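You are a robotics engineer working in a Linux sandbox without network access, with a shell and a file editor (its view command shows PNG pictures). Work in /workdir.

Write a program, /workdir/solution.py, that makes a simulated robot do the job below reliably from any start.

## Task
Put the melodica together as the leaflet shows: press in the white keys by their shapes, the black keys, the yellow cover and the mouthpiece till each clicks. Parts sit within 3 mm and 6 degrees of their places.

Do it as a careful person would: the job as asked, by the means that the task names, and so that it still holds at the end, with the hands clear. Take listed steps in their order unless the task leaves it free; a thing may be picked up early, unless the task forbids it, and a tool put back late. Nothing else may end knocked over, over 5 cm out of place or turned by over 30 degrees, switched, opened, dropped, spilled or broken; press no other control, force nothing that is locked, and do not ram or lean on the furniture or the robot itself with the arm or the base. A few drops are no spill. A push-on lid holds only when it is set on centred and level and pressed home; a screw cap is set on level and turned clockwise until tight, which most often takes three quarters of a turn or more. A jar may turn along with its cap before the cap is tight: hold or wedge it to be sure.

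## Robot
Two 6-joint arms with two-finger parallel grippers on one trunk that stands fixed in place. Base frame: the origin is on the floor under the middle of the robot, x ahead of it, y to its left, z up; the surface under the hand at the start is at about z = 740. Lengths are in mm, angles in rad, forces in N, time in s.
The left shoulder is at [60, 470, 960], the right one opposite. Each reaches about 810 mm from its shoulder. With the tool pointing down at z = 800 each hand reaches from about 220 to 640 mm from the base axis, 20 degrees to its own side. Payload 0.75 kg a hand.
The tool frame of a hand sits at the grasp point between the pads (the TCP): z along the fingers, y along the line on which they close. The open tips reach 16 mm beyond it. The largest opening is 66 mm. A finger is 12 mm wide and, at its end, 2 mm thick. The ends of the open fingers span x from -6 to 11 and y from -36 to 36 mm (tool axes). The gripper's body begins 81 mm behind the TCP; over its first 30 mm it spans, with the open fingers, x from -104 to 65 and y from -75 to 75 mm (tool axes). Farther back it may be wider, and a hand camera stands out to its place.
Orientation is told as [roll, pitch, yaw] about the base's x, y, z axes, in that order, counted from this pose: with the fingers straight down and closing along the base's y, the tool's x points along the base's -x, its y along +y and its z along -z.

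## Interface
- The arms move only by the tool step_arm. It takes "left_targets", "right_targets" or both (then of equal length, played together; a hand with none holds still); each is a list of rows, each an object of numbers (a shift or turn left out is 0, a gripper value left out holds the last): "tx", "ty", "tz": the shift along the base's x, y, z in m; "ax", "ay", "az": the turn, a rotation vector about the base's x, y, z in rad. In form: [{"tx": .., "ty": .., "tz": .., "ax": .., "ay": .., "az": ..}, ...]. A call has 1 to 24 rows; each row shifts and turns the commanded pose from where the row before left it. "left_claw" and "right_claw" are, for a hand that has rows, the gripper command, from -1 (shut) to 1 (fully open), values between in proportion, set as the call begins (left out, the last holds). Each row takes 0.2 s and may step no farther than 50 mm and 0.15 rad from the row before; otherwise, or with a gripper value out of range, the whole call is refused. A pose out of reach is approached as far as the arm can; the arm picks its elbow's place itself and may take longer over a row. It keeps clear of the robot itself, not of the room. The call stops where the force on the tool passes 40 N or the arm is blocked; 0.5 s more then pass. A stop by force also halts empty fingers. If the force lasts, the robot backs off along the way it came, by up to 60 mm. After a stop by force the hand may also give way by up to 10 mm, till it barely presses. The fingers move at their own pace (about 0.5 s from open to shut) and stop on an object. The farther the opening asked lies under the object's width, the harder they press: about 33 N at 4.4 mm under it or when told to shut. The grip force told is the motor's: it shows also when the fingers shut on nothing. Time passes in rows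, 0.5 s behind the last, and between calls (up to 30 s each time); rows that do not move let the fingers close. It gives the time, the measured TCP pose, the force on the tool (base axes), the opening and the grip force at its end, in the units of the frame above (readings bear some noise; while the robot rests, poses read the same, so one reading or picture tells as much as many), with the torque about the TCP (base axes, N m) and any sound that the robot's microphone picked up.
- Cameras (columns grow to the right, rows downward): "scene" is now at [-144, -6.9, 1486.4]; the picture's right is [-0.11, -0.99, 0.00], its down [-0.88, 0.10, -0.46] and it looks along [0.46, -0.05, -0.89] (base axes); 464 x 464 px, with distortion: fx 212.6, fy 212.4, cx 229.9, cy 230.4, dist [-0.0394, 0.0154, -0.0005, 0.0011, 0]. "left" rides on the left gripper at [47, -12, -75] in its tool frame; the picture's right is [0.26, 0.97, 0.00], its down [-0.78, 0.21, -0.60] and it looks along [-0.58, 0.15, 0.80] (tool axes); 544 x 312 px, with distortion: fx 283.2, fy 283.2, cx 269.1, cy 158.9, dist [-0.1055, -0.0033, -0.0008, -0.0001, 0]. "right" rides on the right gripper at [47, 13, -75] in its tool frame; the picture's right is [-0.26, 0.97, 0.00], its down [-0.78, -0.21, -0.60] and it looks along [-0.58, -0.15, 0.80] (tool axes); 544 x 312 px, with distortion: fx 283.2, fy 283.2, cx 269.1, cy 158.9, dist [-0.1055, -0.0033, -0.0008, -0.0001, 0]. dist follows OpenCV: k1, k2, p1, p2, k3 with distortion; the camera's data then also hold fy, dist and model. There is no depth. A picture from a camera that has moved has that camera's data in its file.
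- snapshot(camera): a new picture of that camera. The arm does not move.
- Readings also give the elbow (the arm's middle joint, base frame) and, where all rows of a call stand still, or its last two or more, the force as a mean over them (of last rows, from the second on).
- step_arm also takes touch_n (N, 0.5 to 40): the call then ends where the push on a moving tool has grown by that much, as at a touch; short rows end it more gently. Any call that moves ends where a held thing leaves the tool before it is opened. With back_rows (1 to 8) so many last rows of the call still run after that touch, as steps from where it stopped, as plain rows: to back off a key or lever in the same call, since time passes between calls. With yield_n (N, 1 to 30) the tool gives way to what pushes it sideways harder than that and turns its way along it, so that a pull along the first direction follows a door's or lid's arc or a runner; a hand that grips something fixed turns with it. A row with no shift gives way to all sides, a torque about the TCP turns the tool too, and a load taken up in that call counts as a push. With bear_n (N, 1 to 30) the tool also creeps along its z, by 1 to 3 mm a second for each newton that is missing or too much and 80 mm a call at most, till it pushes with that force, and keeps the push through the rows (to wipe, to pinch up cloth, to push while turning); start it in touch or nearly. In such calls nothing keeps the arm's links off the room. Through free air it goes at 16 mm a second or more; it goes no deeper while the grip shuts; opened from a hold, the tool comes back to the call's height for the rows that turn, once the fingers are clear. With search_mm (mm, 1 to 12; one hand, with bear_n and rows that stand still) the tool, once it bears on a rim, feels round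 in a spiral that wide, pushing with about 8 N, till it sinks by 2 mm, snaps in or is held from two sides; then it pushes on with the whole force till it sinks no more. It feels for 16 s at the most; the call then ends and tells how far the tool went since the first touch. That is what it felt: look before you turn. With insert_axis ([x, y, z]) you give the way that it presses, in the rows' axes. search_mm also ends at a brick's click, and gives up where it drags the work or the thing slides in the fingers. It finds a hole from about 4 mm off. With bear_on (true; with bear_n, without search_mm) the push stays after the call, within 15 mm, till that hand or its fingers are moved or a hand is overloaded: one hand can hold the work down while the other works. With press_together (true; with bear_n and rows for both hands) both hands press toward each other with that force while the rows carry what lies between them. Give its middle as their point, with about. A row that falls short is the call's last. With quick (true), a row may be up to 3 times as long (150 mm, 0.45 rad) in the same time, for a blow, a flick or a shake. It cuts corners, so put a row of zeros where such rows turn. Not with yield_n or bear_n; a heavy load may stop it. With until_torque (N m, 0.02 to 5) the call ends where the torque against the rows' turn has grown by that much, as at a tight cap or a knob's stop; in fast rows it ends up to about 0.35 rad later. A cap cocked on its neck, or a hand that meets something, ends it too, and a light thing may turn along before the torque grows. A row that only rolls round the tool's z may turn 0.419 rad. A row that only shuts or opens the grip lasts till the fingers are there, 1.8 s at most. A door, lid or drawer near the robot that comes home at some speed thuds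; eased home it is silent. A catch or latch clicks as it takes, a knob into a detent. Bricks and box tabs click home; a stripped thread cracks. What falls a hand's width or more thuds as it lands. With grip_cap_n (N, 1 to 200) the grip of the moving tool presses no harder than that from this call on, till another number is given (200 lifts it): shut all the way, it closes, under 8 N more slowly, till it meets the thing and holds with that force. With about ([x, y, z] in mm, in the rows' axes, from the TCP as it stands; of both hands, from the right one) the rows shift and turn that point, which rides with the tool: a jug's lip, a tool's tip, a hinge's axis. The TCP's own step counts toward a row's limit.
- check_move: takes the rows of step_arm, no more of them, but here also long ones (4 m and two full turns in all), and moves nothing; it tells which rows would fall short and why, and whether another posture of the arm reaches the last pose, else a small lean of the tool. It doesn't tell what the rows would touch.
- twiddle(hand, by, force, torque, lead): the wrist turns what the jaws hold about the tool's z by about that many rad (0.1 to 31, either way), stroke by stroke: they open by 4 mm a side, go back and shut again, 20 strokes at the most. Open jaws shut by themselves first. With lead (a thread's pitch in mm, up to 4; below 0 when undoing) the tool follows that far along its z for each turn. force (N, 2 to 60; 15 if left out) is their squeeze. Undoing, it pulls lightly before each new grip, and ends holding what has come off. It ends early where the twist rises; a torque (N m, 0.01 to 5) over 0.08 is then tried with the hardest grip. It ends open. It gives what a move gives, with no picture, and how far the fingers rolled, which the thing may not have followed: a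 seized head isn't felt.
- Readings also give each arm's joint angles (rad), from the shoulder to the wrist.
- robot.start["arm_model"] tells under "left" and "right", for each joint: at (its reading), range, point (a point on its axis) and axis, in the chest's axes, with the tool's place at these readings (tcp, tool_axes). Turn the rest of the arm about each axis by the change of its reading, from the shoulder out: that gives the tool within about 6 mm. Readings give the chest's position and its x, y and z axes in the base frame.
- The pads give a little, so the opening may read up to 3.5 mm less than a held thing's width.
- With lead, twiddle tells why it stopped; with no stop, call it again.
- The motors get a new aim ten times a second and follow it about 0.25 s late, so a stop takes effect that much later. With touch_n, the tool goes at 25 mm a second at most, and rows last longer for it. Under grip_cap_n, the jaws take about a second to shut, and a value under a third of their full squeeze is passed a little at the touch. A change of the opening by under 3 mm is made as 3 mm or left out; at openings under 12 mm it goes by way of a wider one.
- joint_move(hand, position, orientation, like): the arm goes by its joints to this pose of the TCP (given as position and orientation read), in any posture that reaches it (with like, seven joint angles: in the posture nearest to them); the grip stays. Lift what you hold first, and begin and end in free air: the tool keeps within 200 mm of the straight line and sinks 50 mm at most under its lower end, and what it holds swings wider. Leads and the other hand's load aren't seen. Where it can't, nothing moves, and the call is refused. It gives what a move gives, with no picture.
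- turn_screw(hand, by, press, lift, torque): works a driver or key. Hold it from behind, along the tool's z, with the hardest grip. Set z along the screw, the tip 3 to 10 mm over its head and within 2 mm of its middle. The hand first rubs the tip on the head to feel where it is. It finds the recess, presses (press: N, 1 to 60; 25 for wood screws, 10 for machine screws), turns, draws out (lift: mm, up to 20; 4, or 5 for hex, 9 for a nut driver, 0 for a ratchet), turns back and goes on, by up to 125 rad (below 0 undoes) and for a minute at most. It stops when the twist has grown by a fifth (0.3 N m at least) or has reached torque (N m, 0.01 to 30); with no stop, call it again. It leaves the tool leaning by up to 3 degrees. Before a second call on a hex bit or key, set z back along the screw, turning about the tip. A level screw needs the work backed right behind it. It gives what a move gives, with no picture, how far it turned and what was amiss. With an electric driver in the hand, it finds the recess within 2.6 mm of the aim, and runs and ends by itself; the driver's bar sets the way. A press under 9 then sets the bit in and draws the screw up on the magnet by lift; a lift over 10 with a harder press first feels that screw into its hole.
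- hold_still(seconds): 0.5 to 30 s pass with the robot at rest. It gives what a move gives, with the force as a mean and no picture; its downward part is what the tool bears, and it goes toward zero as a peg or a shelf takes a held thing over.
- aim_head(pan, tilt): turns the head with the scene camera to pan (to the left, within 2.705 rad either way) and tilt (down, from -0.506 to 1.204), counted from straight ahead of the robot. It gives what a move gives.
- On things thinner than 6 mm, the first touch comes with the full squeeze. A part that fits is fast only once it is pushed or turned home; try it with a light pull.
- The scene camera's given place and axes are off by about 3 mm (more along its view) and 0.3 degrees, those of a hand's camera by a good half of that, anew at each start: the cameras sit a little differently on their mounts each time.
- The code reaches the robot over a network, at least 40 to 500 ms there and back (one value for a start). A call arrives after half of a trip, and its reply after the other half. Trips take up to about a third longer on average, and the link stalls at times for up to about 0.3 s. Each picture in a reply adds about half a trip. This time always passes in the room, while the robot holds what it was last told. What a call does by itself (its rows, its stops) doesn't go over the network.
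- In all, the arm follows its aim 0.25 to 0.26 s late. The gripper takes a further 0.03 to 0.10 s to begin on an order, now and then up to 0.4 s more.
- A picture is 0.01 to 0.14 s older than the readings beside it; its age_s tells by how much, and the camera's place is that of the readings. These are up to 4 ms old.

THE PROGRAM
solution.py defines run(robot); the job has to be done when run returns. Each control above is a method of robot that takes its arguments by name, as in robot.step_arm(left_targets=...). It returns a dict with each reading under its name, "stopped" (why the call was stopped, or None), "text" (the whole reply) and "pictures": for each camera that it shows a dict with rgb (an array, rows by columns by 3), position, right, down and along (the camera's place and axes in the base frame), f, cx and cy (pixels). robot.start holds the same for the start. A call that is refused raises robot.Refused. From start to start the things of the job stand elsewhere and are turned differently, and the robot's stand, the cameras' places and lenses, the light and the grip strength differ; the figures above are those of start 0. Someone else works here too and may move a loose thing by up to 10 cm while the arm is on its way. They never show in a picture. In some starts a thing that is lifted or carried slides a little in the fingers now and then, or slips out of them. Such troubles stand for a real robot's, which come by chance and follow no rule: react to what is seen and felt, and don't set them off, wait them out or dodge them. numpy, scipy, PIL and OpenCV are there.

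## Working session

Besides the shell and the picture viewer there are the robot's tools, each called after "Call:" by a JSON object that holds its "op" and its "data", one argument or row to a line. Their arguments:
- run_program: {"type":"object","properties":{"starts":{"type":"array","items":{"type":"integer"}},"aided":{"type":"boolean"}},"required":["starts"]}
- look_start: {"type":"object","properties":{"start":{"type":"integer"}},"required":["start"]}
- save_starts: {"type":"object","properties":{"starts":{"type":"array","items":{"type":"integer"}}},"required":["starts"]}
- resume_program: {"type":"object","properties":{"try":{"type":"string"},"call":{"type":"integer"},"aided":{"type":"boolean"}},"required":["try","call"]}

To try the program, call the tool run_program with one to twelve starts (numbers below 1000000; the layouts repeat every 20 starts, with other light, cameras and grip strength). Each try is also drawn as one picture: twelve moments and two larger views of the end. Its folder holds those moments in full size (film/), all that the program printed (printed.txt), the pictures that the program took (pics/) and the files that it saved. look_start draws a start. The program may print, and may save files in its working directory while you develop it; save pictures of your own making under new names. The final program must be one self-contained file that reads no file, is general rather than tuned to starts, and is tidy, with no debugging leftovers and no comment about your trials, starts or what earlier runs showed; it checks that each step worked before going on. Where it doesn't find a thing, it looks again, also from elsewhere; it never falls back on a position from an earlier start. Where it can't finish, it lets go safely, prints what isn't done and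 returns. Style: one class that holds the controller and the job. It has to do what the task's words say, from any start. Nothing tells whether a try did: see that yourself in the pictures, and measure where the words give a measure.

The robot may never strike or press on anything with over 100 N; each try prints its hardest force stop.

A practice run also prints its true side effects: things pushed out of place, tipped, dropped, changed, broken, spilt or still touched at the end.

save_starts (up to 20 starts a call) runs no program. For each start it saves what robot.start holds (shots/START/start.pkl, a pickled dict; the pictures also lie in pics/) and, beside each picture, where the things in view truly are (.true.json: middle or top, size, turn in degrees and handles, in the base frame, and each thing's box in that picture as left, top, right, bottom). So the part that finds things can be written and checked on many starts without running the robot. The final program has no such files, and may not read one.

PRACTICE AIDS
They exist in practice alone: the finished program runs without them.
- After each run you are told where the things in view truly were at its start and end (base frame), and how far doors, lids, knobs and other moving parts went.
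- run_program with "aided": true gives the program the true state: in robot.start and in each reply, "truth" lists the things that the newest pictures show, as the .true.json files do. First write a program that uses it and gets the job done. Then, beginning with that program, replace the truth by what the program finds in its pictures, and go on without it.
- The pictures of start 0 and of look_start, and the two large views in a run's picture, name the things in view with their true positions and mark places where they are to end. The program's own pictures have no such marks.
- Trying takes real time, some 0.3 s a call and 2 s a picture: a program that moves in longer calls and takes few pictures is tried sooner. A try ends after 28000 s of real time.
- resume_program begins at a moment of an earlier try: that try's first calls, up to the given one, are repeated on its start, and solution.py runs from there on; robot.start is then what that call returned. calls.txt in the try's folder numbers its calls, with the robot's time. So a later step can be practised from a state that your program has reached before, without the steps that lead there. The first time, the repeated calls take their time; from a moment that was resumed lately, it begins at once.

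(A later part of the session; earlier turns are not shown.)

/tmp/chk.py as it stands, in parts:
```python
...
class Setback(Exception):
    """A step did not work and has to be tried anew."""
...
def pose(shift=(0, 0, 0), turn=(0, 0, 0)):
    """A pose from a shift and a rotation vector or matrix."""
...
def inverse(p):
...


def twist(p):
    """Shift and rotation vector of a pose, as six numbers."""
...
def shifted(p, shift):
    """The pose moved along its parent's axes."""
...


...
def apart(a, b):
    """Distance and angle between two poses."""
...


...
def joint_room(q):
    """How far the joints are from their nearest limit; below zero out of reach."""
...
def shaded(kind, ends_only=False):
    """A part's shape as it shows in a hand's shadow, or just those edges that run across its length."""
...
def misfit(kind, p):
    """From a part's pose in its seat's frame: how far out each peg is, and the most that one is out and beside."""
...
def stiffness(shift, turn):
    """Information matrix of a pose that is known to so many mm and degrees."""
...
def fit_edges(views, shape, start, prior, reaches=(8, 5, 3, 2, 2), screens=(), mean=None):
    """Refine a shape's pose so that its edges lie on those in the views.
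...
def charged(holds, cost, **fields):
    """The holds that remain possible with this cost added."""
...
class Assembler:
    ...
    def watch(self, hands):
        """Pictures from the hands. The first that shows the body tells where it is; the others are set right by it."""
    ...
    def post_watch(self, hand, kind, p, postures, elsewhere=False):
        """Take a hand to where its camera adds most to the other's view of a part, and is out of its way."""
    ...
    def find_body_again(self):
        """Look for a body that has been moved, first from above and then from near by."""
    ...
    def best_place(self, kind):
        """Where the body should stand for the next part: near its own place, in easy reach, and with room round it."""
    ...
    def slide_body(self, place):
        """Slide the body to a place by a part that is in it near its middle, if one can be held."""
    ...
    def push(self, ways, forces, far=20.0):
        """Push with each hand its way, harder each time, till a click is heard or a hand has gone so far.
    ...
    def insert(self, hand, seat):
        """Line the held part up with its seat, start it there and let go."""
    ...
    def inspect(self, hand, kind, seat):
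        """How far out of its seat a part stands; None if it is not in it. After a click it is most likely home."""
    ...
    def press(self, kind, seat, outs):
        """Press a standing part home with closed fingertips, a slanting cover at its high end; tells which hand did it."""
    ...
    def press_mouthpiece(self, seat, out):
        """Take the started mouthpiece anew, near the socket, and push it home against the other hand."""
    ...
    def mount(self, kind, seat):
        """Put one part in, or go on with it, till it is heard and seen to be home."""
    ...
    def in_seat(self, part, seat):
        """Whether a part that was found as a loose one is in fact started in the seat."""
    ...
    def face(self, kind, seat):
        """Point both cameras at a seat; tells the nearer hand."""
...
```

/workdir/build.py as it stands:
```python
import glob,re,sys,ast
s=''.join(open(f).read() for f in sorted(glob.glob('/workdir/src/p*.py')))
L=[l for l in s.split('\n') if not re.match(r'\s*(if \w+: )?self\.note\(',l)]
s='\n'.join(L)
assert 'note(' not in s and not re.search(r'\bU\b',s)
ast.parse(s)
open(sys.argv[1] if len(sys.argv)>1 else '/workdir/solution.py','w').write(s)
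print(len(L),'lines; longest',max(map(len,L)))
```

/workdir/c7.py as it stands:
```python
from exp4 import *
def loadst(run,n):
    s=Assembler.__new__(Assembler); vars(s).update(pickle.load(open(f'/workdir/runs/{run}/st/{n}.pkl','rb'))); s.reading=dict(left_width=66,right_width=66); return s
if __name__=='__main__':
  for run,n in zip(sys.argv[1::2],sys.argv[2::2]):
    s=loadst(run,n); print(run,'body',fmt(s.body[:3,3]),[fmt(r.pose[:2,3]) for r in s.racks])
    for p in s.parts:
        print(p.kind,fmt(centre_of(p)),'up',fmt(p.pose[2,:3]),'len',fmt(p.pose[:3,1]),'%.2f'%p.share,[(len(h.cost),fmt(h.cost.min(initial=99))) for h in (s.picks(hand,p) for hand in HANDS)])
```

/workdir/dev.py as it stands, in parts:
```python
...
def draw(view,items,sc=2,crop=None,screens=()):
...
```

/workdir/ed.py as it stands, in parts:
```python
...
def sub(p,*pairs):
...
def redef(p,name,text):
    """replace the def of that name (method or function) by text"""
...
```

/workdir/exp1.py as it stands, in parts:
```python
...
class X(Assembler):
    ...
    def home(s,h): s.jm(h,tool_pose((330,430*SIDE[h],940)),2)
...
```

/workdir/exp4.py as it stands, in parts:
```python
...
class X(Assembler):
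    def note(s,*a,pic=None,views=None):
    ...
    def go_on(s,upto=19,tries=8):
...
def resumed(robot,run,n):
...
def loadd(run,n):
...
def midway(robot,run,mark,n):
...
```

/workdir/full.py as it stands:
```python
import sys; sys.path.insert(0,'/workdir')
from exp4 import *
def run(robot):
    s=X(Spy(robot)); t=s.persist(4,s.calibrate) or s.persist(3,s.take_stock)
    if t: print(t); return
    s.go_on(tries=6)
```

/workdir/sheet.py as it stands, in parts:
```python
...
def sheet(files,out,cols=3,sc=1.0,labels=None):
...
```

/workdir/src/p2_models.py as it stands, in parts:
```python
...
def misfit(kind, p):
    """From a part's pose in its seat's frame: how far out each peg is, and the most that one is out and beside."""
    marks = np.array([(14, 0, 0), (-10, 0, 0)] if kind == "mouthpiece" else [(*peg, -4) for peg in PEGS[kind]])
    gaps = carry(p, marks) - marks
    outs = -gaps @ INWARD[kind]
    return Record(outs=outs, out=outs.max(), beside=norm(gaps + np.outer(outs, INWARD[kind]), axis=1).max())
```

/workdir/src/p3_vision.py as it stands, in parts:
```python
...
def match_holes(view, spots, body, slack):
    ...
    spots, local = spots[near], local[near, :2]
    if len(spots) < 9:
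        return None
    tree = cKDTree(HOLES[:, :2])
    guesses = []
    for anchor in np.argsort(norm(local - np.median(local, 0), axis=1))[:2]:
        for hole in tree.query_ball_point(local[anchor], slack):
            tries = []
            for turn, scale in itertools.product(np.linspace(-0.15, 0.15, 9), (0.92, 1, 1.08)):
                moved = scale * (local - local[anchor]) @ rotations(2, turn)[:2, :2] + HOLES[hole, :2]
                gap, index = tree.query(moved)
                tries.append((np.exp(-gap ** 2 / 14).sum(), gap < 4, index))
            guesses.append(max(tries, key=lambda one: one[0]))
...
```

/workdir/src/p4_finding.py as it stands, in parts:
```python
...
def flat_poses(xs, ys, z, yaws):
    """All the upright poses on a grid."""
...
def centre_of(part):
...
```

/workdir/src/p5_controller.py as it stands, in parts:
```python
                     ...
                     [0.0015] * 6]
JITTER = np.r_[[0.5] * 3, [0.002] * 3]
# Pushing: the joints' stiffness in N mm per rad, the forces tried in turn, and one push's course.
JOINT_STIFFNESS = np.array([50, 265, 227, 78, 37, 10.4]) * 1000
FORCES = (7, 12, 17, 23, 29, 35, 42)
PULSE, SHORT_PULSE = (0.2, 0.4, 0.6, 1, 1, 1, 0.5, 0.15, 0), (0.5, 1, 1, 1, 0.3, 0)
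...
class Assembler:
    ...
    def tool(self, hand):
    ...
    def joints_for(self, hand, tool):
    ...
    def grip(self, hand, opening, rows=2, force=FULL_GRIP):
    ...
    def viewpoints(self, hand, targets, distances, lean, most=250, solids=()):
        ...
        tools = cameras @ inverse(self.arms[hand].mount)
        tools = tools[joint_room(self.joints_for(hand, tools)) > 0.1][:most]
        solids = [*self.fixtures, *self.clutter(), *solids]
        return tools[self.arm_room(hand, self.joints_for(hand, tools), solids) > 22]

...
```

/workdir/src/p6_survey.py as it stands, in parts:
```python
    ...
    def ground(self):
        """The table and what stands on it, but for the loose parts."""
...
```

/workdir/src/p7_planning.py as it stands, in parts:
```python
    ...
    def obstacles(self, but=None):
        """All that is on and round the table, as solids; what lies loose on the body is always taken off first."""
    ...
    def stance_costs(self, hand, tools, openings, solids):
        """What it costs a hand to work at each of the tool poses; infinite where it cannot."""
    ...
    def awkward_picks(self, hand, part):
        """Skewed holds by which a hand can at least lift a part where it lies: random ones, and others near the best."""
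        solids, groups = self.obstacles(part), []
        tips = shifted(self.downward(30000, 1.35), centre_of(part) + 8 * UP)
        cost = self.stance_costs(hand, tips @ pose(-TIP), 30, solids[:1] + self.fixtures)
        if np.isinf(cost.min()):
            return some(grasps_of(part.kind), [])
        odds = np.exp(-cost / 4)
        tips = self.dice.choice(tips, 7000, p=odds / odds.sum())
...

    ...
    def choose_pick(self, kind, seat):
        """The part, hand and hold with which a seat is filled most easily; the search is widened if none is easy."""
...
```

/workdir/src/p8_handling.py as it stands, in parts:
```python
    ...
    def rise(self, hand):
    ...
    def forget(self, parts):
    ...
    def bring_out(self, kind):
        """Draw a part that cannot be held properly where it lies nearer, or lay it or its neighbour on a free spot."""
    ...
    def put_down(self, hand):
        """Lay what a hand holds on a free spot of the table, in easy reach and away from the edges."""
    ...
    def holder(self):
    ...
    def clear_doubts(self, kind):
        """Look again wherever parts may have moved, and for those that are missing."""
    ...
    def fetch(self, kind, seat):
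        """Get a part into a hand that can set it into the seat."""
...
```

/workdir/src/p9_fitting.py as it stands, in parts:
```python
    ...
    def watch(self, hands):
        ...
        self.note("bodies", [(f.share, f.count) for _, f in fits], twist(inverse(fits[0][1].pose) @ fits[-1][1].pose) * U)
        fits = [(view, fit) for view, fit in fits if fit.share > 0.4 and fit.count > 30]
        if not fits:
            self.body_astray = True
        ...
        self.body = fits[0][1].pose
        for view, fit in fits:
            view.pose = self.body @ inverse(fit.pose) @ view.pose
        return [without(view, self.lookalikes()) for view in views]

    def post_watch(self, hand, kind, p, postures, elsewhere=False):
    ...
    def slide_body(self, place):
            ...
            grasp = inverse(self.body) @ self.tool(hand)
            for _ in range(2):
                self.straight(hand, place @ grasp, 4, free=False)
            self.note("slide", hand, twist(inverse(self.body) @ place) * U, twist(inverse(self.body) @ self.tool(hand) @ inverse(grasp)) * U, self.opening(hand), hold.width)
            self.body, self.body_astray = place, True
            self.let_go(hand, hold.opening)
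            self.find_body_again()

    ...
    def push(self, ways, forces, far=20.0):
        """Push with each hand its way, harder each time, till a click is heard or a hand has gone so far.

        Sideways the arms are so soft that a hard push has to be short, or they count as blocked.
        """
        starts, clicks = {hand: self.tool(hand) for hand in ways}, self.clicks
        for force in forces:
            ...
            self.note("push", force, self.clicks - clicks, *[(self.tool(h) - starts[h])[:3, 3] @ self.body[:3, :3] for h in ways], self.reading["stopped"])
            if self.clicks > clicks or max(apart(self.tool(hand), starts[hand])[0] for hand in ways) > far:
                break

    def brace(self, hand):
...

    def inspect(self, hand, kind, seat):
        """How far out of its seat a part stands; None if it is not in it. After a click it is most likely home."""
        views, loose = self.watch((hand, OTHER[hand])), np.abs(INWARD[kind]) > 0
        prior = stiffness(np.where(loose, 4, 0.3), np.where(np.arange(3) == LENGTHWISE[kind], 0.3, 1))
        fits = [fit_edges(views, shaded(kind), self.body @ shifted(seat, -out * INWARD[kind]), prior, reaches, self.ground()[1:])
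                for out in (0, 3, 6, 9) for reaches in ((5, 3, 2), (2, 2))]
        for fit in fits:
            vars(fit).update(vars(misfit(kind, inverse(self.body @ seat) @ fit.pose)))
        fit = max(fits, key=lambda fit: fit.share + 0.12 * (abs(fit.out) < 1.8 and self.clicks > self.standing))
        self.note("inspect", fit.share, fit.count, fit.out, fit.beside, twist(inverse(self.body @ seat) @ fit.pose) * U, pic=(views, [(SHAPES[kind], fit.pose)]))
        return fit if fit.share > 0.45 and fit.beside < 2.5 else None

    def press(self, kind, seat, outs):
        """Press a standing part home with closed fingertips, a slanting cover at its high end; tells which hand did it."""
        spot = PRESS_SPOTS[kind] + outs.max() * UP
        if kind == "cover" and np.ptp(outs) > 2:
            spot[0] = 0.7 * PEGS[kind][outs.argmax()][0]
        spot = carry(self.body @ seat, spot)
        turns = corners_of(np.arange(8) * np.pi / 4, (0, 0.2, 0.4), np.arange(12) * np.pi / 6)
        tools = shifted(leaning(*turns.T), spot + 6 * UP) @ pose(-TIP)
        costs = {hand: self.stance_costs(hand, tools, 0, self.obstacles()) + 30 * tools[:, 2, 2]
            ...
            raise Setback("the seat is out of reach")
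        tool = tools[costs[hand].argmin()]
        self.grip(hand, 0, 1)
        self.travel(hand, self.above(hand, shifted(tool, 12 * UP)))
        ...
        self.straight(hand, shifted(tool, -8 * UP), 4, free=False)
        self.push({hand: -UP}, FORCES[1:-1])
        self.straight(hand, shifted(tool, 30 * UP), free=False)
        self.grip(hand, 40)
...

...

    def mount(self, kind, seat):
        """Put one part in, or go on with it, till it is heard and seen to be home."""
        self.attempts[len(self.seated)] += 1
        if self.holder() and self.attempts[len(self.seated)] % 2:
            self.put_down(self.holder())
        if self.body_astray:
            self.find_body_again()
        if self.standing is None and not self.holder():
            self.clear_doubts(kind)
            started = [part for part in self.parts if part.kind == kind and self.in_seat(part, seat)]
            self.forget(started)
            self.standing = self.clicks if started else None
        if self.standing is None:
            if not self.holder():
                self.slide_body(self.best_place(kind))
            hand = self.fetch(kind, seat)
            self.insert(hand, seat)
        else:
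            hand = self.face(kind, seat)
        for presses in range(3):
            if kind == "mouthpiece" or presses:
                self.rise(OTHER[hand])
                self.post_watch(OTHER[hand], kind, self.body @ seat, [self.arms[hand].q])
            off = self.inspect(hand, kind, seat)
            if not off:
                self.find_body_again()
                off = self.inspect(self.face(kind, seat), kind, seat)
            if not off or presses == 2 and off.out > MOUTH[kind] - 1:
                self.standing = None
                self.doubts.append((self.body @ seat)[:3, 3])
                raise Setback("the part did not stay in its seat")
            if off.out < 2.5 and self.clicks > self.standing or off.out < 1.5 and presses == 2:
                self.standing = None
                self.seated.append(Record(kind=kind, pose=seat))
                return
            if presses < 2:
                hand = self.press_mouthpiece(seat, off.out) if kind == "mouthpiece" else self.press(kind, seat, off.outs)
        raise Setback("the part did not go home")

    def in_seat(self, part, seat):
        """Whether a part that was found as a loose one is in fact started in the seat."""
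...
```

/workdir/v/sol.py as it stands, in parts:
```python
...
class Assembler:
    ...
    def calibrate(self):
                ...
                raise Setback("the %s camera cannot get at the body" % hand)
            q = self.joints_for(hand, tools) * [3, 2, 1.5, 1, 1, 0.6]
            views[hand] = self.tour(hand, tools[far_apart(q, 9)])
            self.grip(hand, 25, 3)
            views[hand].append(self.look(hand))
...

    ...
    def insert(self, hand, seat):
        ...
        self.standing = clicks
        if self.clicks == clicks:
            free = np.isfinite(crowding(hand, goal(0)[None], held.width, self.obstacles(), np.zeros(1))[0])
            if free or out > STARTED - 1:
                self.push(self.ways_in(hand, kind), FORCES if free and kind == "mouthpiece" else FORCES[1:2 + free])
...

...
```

```bash
cd /workdir && cat > e_.py <<'E'
from ed import *
sub('p5','''        tools = tools[joint_room(self.joints_for(hand, tools)) > 0.1][:most]
''','''        q = self.joints_for(hand, tools)
        tools = tools[(joint_room(q) > 0.1) & (q[:, 2] > TRUSTED_ELBOW)][:most]
''','''JITTER = ''','''# With the elbow straighter than this, the readings may be farther off than the error model tells.
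TRUSTED_ELBOW = 0.8
JITTER = ''')
sub('p5','''# With the elbow straighter than this, the readings may be farther off than the error model tells.
TRUSTED_ELBOW = 0.8
JITTER = np.r_[[0.5] * 3, [0.002] * 3]
''','''JITTER = np.r_[[0.5] * 3, [0.002] * 3]
# With the elbow straighter than this, the readings may be farther off than the error model tells.
TRUSTED_ELBOW = 0.8
''')
sub('p3','(0.92, 1, 1.08)','(0.85, 0.92, 1, 1.08, 1.16)')
sub('p9','''        fits = [(view, fit) for view, fit in fits if fit.share > 0.4 and fit.count > 30]
''','''        for view, fit in fits:
            view.clear *= bool(fit.share > 0.3 or fit.count < 200)
        fits = [(view, fit) for view, fit in fits if fit.share > 0.4 and fit.count > 30]
''','''        """Push with each hand its way, harder each time, till a click is heard or a hand has gone so far.

        Sideways the arms are so soft that a hard push has to be short, or they count as blocked.
''','''        """Push with each hand its way, harder each time, till a click is heard or a hand has gone so far.

        A single hand also gives up once it slides off sideways or meets the force limit. Against
        each other the arms are so soft that a hard push has to be short, or they count as blocked.
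''','''            if self.clicks > clicks or max(apart(self.tool(hand), starts[hand])[0] for hand in ways) > far:
                break
''','''            moves = {hand: (self.tool(hand) - starts[hand])[:3, 3] for hand in ways}
            astray = self.reading["stopped"] or any(norm(np.cross(moves[hand], way)) > 5 for hand, way in ways.items())
            if self.clicks > clicks or max(map(norm, moves.values())) > far or astray and len(ways) == 1:
                break
''','''        self.push({hand: -UP}, FORCES[1:-1])
''','''        if self.clicks == clicks:
            self.push({hand: -UP}, forces)
''','''    def press(self, kind, seat, outs):''','''    def press(self, kind, seat, outs, forces):''',
'''        tool = tools[costs[hand].argmin()]
        self.grip(hand, 0, 1)''','''        tool, clicks = tools[costs[hand].argmin()], self.clicks
        self.grip(hand, 0, 1)''')
redef('p9','inspect','''    def inspect(self, hand, kind, seat):
        """How a part stands in or on its seat; None if it is not there. After a click it is most likely home."""
        views, loose = self.watch((hand, OTHER[hand])), np.abs(INWARD[kind]) > 0

        def best(starts, prior):
            fits = [fit_edges(views, shaded(kind), self.body @ start, prior, reaches, self.ground()[1:])
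                    for start in starts for reaches in ((5, 3, 2), (2, 2))]
            for fit in fits:
                vars(fit).update(vars(misfit(kind, inverse(self.body @ seat) @ fit.pose)))
                fit.merit = fit.share + 0.15 * (abs(fit.out) < 1.8 and self.clicks > self.standing)
            return max(fits, key=lambda fit: fit.merit)

        fit = best([shifted(seat, -out * INWARD[kind]) for out in (0, 3, 6, 9)],
                   stiffness(np.where(loose, 4, 0.3), np.where(np.arange(3) == LENGTHWISE[kind], 0.3, 1)))
        if fit.merit < 0.72 and kind in PEGS:
            astray = best(seat @ flat_poses((-3, 0, 3), (-7, -3, 0, 3), PEG_LENGTH, [0]), stiffness(2, 3))
            fit = astray if astray.share > max(fit.merit + 0.08, 0.6) else fit
        self.note("inspect", fit.share, fit.count, fit.out, fit.beside, twist(inverse(self.body @ seat) @ fit.pose) * U, pic=(views, [(SHAPES[kind], fit.pose)]))
        return fit if fit.merit > 0.58 else None
''')
redef('p9','mount','''    def mount(self, kind, seat):
        """Put one part in, or go on with it."""
        self.attempts[len(self.seated)] += 1
        if self.holder() and self.attempts[len(self.seated)] % 2:
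            self.put_down(self.holder())
        if self.body_astray:
            self.find_body_again()
        if self.standing is None and not self.holder():
            self.clear_doubts(kind)
            started = [part for part in self.parts if part.kind == kind and self.in_seat(part, seat)]
            self.forget(started)
            self.standing = self.clicks if started else None
        if self.standing is None:
            if not self.holder() and not any(map(self.on_body, self.parts)):
                self.slide_body(self.best_place(kind))
            hand = self.fetch(kind, seat)
            self.insert(hand, seat)
        else:
            hand = self.face(kind, seat)
        self.drive_home(hand, kind, seat)

    def drive_home(self, hand, kind, seat):
        """Press a started part till it is heard and seen to be home; one that has missed its holes counts as loose."""
        for presses in range(3):
            if kind == "mouthpiece" or presses:
                self.rise(OTHER[hand])
                self.post_watch(OTHER[hand], kind, self.body @ seat, [self.arms[hand].q])
            off = self.inspect(hand, kind, seat)
            if not off:
                self.find_body_again()
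                off = self.inspect(self.face(kind, seat), kind, seat)
            if not off:
                self.standing = None
                self.doubts.append((self.body @ seat)[:3, 3])
                raise Setback("the part did not stay in its seat")
            clicked, on_rim = self.clicks > self.standing, off.out > MOUTH[kind] - 0.8
            if off.beside < 2.5 and (off.out < 2.5 and clicked or off.out < 1.5 and presses == 2 and off.share > 0.65):
                self.standing = None
                self.seated.append(Record(kind=kind, pose=seat))
                return
            if (off.beside > 2.5 or on_rim and presses) and (presses == 2 or not clicked):
                self.standing = None
                self.parts.append(Record(**vars(off), kind=kind, failures=0))
                raise Setback("the part has missed its seat")
            if presses < 2 and kind == "mouthpiece":
                hand = self.press_mouthpiece(seat, off.out)
            elif presses < 2:
                hand = self.press(kind, seat, off.outs, FORCES[1:3 if clicked or on_rim else 4 + presses])
        raise Setback("the part did not go home")
''')
E
PYTHONPATH=. python e_.py; cat > a2.py <<'E'
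import glob
for r in sorted(glob.glob('runs/03*/trace.txt')):
    k=0;prev=None;o=[]
    for l in open(r):
        w=l.split()
        if w[2]=='MARK': k=int(w[3]); prev=None
        if w[2]=='inspect':
            if prev and (float(w[5])>2.5): o.append('k%d %s: %s/%s->%s/%s'%(k,w[0],prev[3],prev[5],w[3],w[5]))
            elif float(w[3])<.6: o.append('k%d %s low %s/%s'%(k,w[0],w[3],w[5]))
            prev=w
    if o: print(r[5:-10],o)
E
python a2.py; grep -h " push " runs/03[25]*/trace.txt | tr -d '[]' | awk 'NF==9 && $5>0{printf "%d\n", sqrt($6*$6+$7*$7)}' | sort -n | uniq -c | tr '\n' ' '; echo; grep -h " push " runs/03[25]*/trace.txt | tr -d '[]' | awk 'NF==9 && $5==0{printf "%d\n", sqrt($6*$6+$7*$7)}' | sort -n | uniq -c | tr '\n' ' '
```

```text
030_start13 ['k1 #446: 0.77/4.80->0.92/3.91']
031_start28 ['k7 #734 low 0.52/7.97', 'k18 #1720 low 0.21/-0.25']
031_start32 ['k8 #959 low 0.41/10.91']
032_start42 ['k11 #706 low 0.57/1.44', 'k18 #1079 low 0.05/1.11', 'k18 #1094 low 0.12/2.42']
032_start59 ['k14 #799: 0.76/4.85->0.64/3.39', 'k14 #812: 0.64/3.39->0.66/2.61', 'k18 #1125: 0.72/5.67->0.80/4.96', 'k18 #1155: 0.80/4.96->0.72/4.02', 'k18 #1187: 0.95/4.19->0.27/8.16', 'k18 #1202: 0.27/8.16->0.79/4.00', 'k18 #1231: 0.79/4.00->0.89/4.27', 'k18 #1263: 0.80/4.35->0.74/4.61', 'k18 #1290: 0.74/4.61->0.73/4.53', 'k18 #1323: 0.88/4.31->0.73/4.64', 'k18 #1351: 0.73/4.64->0.71/4.80', 'k18 #1384: 0.87/3.95->0.90/4.38', 'k18 #1412: 0.90/4.38->0.90/4.07', 'k18 #1444: 0.82/3.97->0.73/4.52', 'k18 #1471: 0.73/4.52->0.89/3.92']
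035_start46 ['k7 #425 low 0.49/0.96', 'k7 #437 low 0.45/1.10', 'k7 #452 low 0.51/2.39', 'k7 #470: 0.51/2.39->0.39/9.44', 'k7 #486: 0.39/9.44->0.49/3.35', 'k7 #504: 0.49/3.35->0.85/7.80']
035_start49 ['k11 #708 low 0.56/1.77']
035_start50 ['k7 #581 low 0.54/0.35', 'k12 #808: 0.93/4.46->0.60/8.27']
035_start76 ['k12 #718 low 0.51/0.99']
     36 0      64 1      42 2      12 3       1 4 
    143 0      93 1      34 2       2 3       2 4       1 5 
```

```bash
cd /workdir && cat > i1.py <<'E'
from c7 import *
ims=[]
for run,mark,ns,cl in (('035_start46',380,(410,425,437,452,470,486),0),('035_start49',639,(708,),1),('035_start76',680,(718,),1),('032_start59',0,(799,812),1)):
  for n in ns:
    mark=max(m for m in (int(f.split('/')[-1][:-4]) for f in glob.glob(f'runs/{run}/st/*')) if m<n)
    s=loadst(run,mark); d=loadd(run,n); s.body=d['body']; s.watch=lambda h:d['views']; s.standing=s.clicks-cl
    def note(*a,pic=None): print(run,n,*map(fmt,a)); ims.extend(draw(v,pic[1],1.5,(260,200)) for v in pic[0])
    s.note=note; s.inspect('left',*JOB[d['k']])
sheet(ims,'v/a.png',6,1,['']*len(ims))
E
python i1.py
```

```text
035_start46 410 inspect 0.79 216 9.62 1.69 [-0.2 -1.7 9.4 -0.4 -3.8 -0.1]
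035_start46 425 inspect 0.70 256 9.21 1.37 [-1.4 -1.3 9.3 0.3 -12.0 0.1]
035_start46 437 inspect 0.79 304 8.70 1.29 [-0.6 -1.1 8.9 0.6 -16.0 0.1]
035_start46 452 inspect 0.83 282 8.18 1.81 [0.1 -1.1 8.3 0.4 -15.8 0.3]
035_start46 470 inspect 0.76 231 8.21 1.33 [-0.5 -1.2 8.3 0.8 -15.8 0.1]
035_start46 486 inspect 0.49 202 3.35 0.70 [-0.5 -0.1 2.9 0.7 -0.1 0.4]
035_start49 708 inspect 0.56 101 1.77 0.45 [-0.3 0.1 1.7 -0.1 -0.1 0.3]
035_start76 718 inspect 0.51 147 0.99 0.56 [-0.3 0.4 0.9 0.2 -0.0 0.3]
032_start59 799 inspect 0.64 91 3.39 0.31 [-0.2 0.2 3.1 -0.7 -0.1 0.1]
032_start59 812 inspect 0.66 86 2.61 0.42 [0.2 0.3 2.5 0.3 0.1 -0.3]
```

View /workdir/v/a.png

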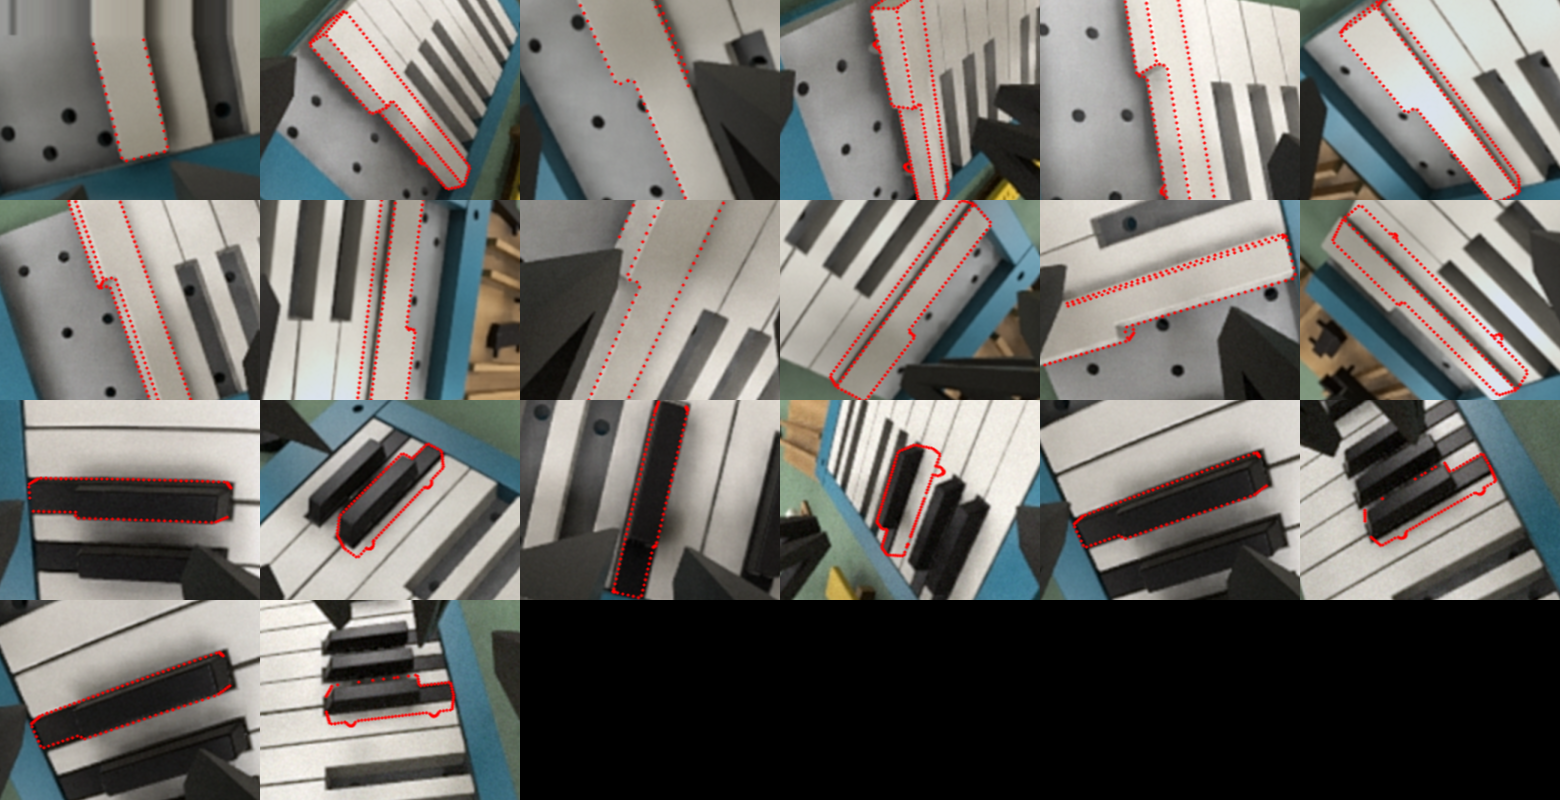

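```bash
cd /workdir && cat > e_.py <<'E'
from ed import *
sub('p2','''how far out each peg is, and the most that one is out and beside."""''','''how far out each peg is, the most that one is out and beside,
    and whether the part is so far off or tipped that no push would take it home."""''',
'''    return Record(outs=outs, out=outs.max(), beside=norm(gaps + np.outer(outs, INWARD[kind]), axis=1).max())''',
'''    beside = norm(gaps + np.outer(outs, INWARD[kind]), axis=1).max()
    tipped = kind in PEGS and abs(p[2, 1 - LENGTHWISE[kind]]) > 8 * DEG
    return Record(outs=outs, out=outs.max(), beside=beside, missed=beside > 2.5 or tipped)''')
sub('p9','''            astray = best(seat @ flat_poses((-3, 0, 3), (-7, -3, 0, 3), PEG_LENGTH, [0]), stiffness(2, 3))
''','''            astray = best([foot @ pose(turn=roll * np.eye(3)[LENGTHWISE[kind]]) @ pose(PEG_LENGTH * UP)
                           for foot in seat @ flat_poses((-2, 2), (-6, -2, 2), 0, [0]) for roll in (-0.3, 0, 0.3)], stiffness(2, 3))
''','''            if off.beside < 2.5 and (off.out < 2.5 and clicked or off.out < 1.5 and presses == 2 and off.share > 0.65):''',
'''            heard, seen = clicked and off.out < 2.5 + 0.75 * presses, presses == 2 and off.out < 1.5 and off.share > 0.65
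            if (heard or seen) and not off.missed:''',
'(off.beside > 2.5 or on_rim and presses)','(off.missed or on_rim and presses)')
E
PYTHONPATH=. python e_.py; python i1.py; cat > solution.py <<'E'
import sys; sys.path.insert(0,'/workdir')
from exp4 import *
def run(robot):
    if '76' in os.getcwd():
        s=resumed(robot,'035_start76',997); s.go_on(17,5)
    else:
        s=midway(robot,'035_start46',380,410); s.standing=s.clicks; s.forget([p for p in s.parts if p.kind=='L']); s.go_on(8,4)
E
```

```text
035_start46 410 inspect 0.80 216 9.67 1.69 [-0.2 -1.7 9.4 -0.4 -3.8 -0.1]
035_start46 425 inspect 0.80 265 9.34 2.59 [0.6 -1.2 9.4 0.6 -22.0 0.2]
035_start46 437 inspect 0.81 307 8.75 1.55 [-0.2 -1.1 8.9 0.6 -17.4 0.2]
035_start46 452 inspect 0.90 282 8.19 2.20 [0.4 -1.1 8.4 0.8 -18.8 0.2]
035_start46 470 inspect 0.84 235 8.95 2.25 [0.3 -1.2 8.9 0.3 -19.8 -0.2]
035_start46 486 inspect 0.88 246 8.36 2.28 [0.5 -1.2 8.5 0.6 -19.0 0.2]
035_start49 708 inspect 0.56 101 1.77 0.45 [-0.3 0.1 1.7 -0.1 -0.1 0.3]
035_start76 718 inspect 0.51 147 0.99 0.56 [-0.3 0.4 0.9 0.2 -0.0 0.3]
032_start59 799 inspect 0.64 91 3.39 0.31 [-0.2 0.2 3.1 -0.7 -0.1 0.1]
032_start59 812 inspect 0.66 86 2.61 0.42 [0.2 0.3 2.5 0.3 0.1 -0.3]
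```

Call:
{"op": "resume_program", "data": {
  "try": "035_start46",
  "call": 410
}}

```text
start 46: the program ran to its end; ended at 708 s after 66 calls; force stops 0; side effects: none; picture: runs/037_start46/film.png
truly, at the start (base frame, mm): melodica body middle [460.0, -31.0, 758.0], turned 89.0 degrees; white melodica key middle [360.0, -415.0, 758.0], turned -89.0 degrees; white melodica key middle [289.0, -234.0, 750.0], turned 128.0 degrees; white melodica key middle [499.0, -367.0, 758.0], turned -89.0 degrees; white melodica key middle [317.0, -524.0, 750.0], turned -94.0 degrees; white melodica key middle [358.0, -325.0, 758.0], turned -89.0 degrees; white melodica key middle [500.0, -412.0, 758.0], turned -89.0 degrees; white melodica key middle [473.0, -210.0, 750.0], turned -71.0 degrees; white melodica key middle [359.0, -370.0, 758.0], turned -89.0 degrees; white melodica key middle [636.0, -477.0, 750.0], turned -53.0 degrees; white melodica key middle [498.0, -322.0, 758.0], turned -89.0 degrees; black melodica key middle [422.0, 341.0, 746.0], turned 86.0 degrees; black melodica key middle [436.0, 262.0, 763.0], turned -96.0 degrees; black melodica key middle [431.0, 218.0, 763.0], turned -96.0 degrees; black melodica key middle [382.0, 171.0, 749.0], turned 174.0 degrees; black melodica key middle [637.0, 388.0, 745.0], turned 55.0 degrees
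truly, at the end (base frame, mm): melodica body middle [447.0, -47.0, 758.0], turned 89.0 degrees; white melodica key middle [453.0, -80.0, 765.0], turned 89.0 degrees; white melodica key middle [454.0, -37.0, 766.0], turned 89.0 degrees; white melodica key middle [453.0, -101.0, 766.0], turned 89.0 degrees; white melodica key middle [455.0, 6.0, 765.0], turned 89.0 degrees; white melodica key middle [452.0, -123.0, 766.0], turned 89.0 degrees; white melodica key middle [453.0, -58.0, 766.0], turned 89.0 degrees; white melodica key middle [473.0, -210.0, 750.0], turned -71.0 degrees; white melodica key middle [452.0, -144.0, 766.0], turned 89.0 degrees; white melodica key middle [636.0, -477.0, 750.0], turned -53.0 degrees; white melodica key middle [454.0, -15.0, 766.0], turned 89.0 degrees; black melodica key middle [422.0, 341.0, 746.0], turned 86.0 degrees; black melodica key middle [436.0, 262.0, 763.0], turned -96.0 degrees; black melodica key middle [431.0, 218.0, 763.0], turned -96.0 degrees; black melodica key middle [382.0, 171.0, 749.0], turned 174.0 degrees; black melodica key middle [637.0, 388.0, 745.0], turned 55.0 degrees
All parts are in place.
```

Call:
{"op": "resume_program", "data": {
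  "try": "035_start76",
  "call": 997
}}

```text
start 76: the program ran to its end; ended at 2122 s after 281 calls; force stops 0; side effects: none; picture: runs/038_start76/film.png
truly, at the start (base frame, mm): melodica body middle [493.0, -29.0, 758.0], turned 73.0 degrees; white melodica key middle [392.0, -413.0, 758.0], turned -88.0 degrees; white melodica key middle [388.0, -278.0, 758.0], turned -88.0 degrees; white melodica key middle [530.0, -364.0, 758.0], turned -88.0 degrees; white melodica key middle [496.0, -564.0, 750.0], turned 4.0 degrees; white melodica key middle [389.0, -323.0, 758.0], turned -88.0 degrees; white melodica key middle [532.0, -409.0, 758.0], turned -88.0 degrees; white melodica key middle [556.0, -272.0, 758.0], turned -96.0 degrees; white melodica key middle [391.0, -368.0, 758.0], turned -88.0 degrees; white melodica key middle [591.0, -509.0, 751.0], turned -88.0 degrees; white melodica key middle [529.0, -319.0, 758.0], turned -88.0 degrees; black melodica key middle [476.0, 426.0, 745.0], turned -23.0 degrees; black melodica key middle [472.0, 287.0, 763.0], turned -92.0 degrees; black melodica key middle [470.0, 242.0, 763.0], turned -92.0 degrees; black melodica key middle [469.0, 197.0, 763.0], turned -92.0 degrees; black melodica key middle [690.0, 245.0, 745.0], turned -50.0 degrees
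truly, at the end (base frame, mm): melodica body middle [479.0, -35.0, 758.0], turned 75.0 degrees; white melodica key middle [499.0, 16.0, 766.0], turned 75.0 degrees; white melodica key middle [483.0, -47.0, 766.0], turned 75.0 degrees; white melodica key middle [472.0, -88.0, 766.0], turned 75.0 degrees; white melodica key middle [461.0, -130.0, 766.0], turned 75.0 degrees; white melodica key middle [466.0, -109.0, 766.0], turned 75.0 degrees; white melodica key middle [505.0, 37.0, 766.0], turned 75.0 degrees; white melodica key middle [494.0, -5.0, 766.0], turned 75.0 degrees; white melodica key middle [477.0, -68.0, 766.0], turned 75.0 degrees; white melodica key middle [488.0, -26.0, 766.0], turned 75.0 degrees; white melodica key middle [510.0, 57.0, 765.0], turned 75.0 degrees; black melodica key middle [463.0, -31.0, 770.0], turned 75.0 degrees; black melodica key middle [458.0, -51.0, 771.0], turned 75.0 degrees; black melodica key middle [447.0, -93.0, 770.0], turned 75.0 degrees; black melodica key middle [442.0, -114.0, 770.0], turned 75.0 degrees; black melodica key middle [480.0, 32.0, 770.0], turned 75.0 degrees
Stopped: no black key is within reach. Not in place: 1 x black key, 1 x cover, 1 x mouthpiece.
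```

```bash
cd /workdir && python summ.py 037 x; python summ.py 038 x; grep -E "nudge|grip|about" runs/038*/trace.txt | cut -c1-200
```

```text
037_start46  |7#411:(8)<#418 part has missed its seat> |7#418:Lg..........7,(6)12! |8#474: #474 t702
038_start76  |16#997:[nudge]g<#1009 fingers missed part> |16#1009:[about]<#1021 no black key is within reach> |16#1021:[search][stock]<#1107 no black key is within reach> |16#1107:[search][stock]<#1192 no black key is within reach> |16#1192:[search][stock]<#1277 no black key is within reach> |16#1277: #1277 t2109
#997 t1609 nudge move_aside black left [765.1 309.2 743.8] (15.68 23.74) [1.2 -18.3 -3.0] [-0.0 -1.0 0.2] [-0.7 0.2 0.6]
#1006 t1635 grip [-0.3 -0.8 -0.6 0.2 -0.1 -0.0] 1.00 15.13
#1021 t1662 about [765.3 309.2 754.9] (black [780.1 282.2 743.1] 0.94)
```

```bash
cd /workdir && ls runs | tail -3 && grep -n "pinches(part.kind" -A2 src/p7_planning.py && grep -n "def fetch" -A12 src/p8_handling.py
```

```text
036_start76
037_start46
038_start76
37:            holds = together([pinches(part.kind, inverse(part.pose) @ chunk) for chunk in np.array_split(tips, 30)])
38-            groups.append(charged(holds, self.stance_costs(hand, part.pose @ holds.pose, holds.opening, solids)))
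39-            best = varied(together(groups), 15)
191:    def fetch(self, kind, seat):
192-        """Get a part into a hand that can set it into the seat."""
193-        if not self.holder():
194-            choice = self.choose_pick(kind, seat)
195-            if not choice:
196-                self.bring_out(kind)
197-                self.clear_doubts(kind)
198-                choice = self.choose_pick(kind, seat)
199-            if not choice:
200-                raise Setback("no %s can be held properly" % NAMES[kind])
201-            part, hand, chain = choice
202-            self.note("PICK", kind, hand, centre_of(part), part.pose[2, :3], chain.cost, *[(carry(h.pose, TIP), h.pose[:3, 2]) for h in chain.holds])
203-            self.pick_up(hand, part, chain.holds[0])
```

```bash
cd /workdir && cat > e_.py <<'E'
from ed import *
sub('p7','''            groups.append(charged(holds, self.stance_costs(hand, part.pose @ holds.pose, holds.opening, solids)))
''','''            groups.append(charged(holds, stake * holds.cost + self.stance_costs(hand, part.pose @ holds.pose, holds.opening, solids)))
''','''lies: random ones, and others near the best."""
        solids, groups = self.obstacles(part), []
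''','''lies: random ones, and others near the best.

        A poor hold counts for more far out, where a part that is squeezed away would be lost.
        """
        solids, groups = self.obstacles(part), []
        stake = max(norm((centre_of(part) - SHOULDER[hand])[:2]) - 640, 0) / 25
''')
sub('p8','''            if not choice:
                self.bring_out(kind)
                self.clear_doubts(kind)
                choice = self.choose_pick(kind, seat)
''','''            for _ in range(2):
                if not choice:
                    self.bring_out(kind)
                    self.clear_doubts(kind)
                    choice = self.choose_pick(kind, seat)
''')
E
PYTHONPATH=. python e_.py; cat solution.py
```

```text
import sys; sys.path.insert(0,'/workdir')
from exp4 import *
def run(robot):
    if '76' in os.getcwd():
        s=resumed(robot,'035_start76',997); s.go_on(17,5)
    else:
        s=midway(robot,'035_start46',380,410); s.standing=s.clicks; s.forget([p for p in s.parts if p.kind=='L']); s.go_on(8,4)
```

Call:
{"op": "resume_program", "data": {
  "try": "035_start76",
  "call": 997
}}

```text
start 76: the program ran to its end; ended at 1879 s after 141 calls; force stops 0; side effects: none; picture: runs/039_start76/film.png
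truly, at the start (base frame, mm): melodica body middle [493.0, -29.0, 758.0], turned 73.0 degrees; white melodica key middle [392.0, -413.0, 758.0], turned -88.0 degrees; white melodica key middle [388.0, -278.0, 758.0], turned -88.0 degrees; white melodica key middle [530.0, -364.0, 758.0], turned -88.0 degrees; white melodica key middle [496.0, -564.0, 750.0], turned 4.0 degrees; white melodica key middle [389.0, -323.0, 758.0], turned -88.0 degrees; white melodica key middle [532.0, -409.0, 758.0], turned -88.0 degrees; white melodica key middle [556.0, -272.0, 758.0], turned -96.0 degrees; white melodica key middle [391.0, -368.0, 758.0], turned -88.0 degrees; white melodica key middle [591.0, -509.0, 751.0], turned -88.0 degrees; white melodica key middle [529.0, -319.0, 758.0], turned -88.0 degrees; black melodica key middle [476.0, 426.0, 745.0], turned -23.0 degrees; black melodica key middle [472.0, 287.0, 763.0], turned -92.0 degrees; black melodica key middle [470.0, 242.0, 763.0], turned -92.0 degrees; black melodica key middle [469.0, 197.0, 763.0], turned -92.0 degrees; black melodica key middle [690.0, 245.0, 745.0], turned -50.0 degrees
truly, at the end (base frame, mm): melodica body middle [477.0, -33.0, 758.0], turned 76.0 degrees; white melodica key middle [497.0, 17.0, 766.0], turned 76.0 degrees; white melodica key middle [482.0, -45.0, 766.0], turned 76.0 degrees; white melodica key middle [471.0, -87.0, 766.0], turned 76.0 degrees; white melodica key middle [460.0, -129.0, 766.0], turned 76.0 degrees; white melodica key middle [466.0, -108.0, 766.0], turned 76.0 degrees; white melodica key middle [502.0, 38.0, 766.0], turned 76.0 degrees; white melodica key middle [492.0, -3.0, 766.0], turned 76.0 degrees; white melodica key middle [476.0, -66.0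, 766.0], turned 76.0 degrees; white melodica key middle [487.0, -24.0, 766.0], turned 76.0 degrees; white melodica key middle [507.0, 59.0, 765.0], turned 76.0 degrees; black melodica key middle [462.0, -29.0, 770.0], turned 76.0 degrees; black melodica key middle [456.0, -50.0, 771.0], turned 76.0 degrees; black melodica key middle [446.0, -92.0, 770.0], turned 76.0 degrees; black melodica key middle [441.0, -113.0, 770.0], turned 76.0 degrees; black melodica key middle [477.0, 34.0, 770.0], turned 76.0 degrees
All parts are in place.
```

```bash
cd /workdir && python summ.py 039 x; grep -E "nudge|grip|about" runs/039*/trace.txt | cut -c1-200
```

```text
039_start76  |16#997:[nudge][about][nudge][about]<#1046 no black key can be held properly> |16#1046:[nudge][about]bggg..7,(4)12! |17#1136: #1136 t1872
#997 t1609 nudge rake black left [765.1 309.2 743.8] (36.16 23.74) [761.2 310.1 754.6] [0.2 1.0 0.0] [0.7 -0.2 -0.7]
#1023 t1665 about [713.9 320.9 754.9] (black [755.6 311.4 743.6] 0.90)
#1023 t1665 nudge rake black left [755.6 311.4 743.6] (40.33 21.91) [763.4 309.6 753.1] [0.2 1.0 0.0] [0.7 -0.2 -0.7]
#1046 t1721 about [704.4 323.0 754.9] (black [740.0 316.7 743.5] 0.91)
#1046 t1721 nudge rake black left [740.0 316.7 743.5] (26.08 18.01) [763.4 311.4 745.6] [0.2 1.0 0.0] [0.7 -0.1 -0.7]
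#1065 t1767 about [688.7 328.3 754.9] (black [648.5 341.2 743.7] 0.94)
#1074 t1783 grip [-0.3 0.5 0.1 0.0 -0.1 0.1] 20.70 20.60
#1087 t1801 grip [0.4 -0.1 0.2 0.2 0.1 0.1] 9.80 9.00
#1103 t1825 grip [-0.1 -0.3 -0.8 0.1 0.0 -0.2] 9.80 9.00
```

```bash
cd /workdir && sed -i 's/tries=6/tries=8/' full.py && cp full.py solution.py && python build.py /tmp/chk.py && df -h /workdir | tail -1 && du -sh runs && free -m | head -2
```

```text
2651 lines; longest 134
/dev/vda        252G  6.6G   75G   9% /
5.1G	runs
               total        used        free      shared  buff/cache   available
Mem:            3984         365        3591          13         267        3618
```

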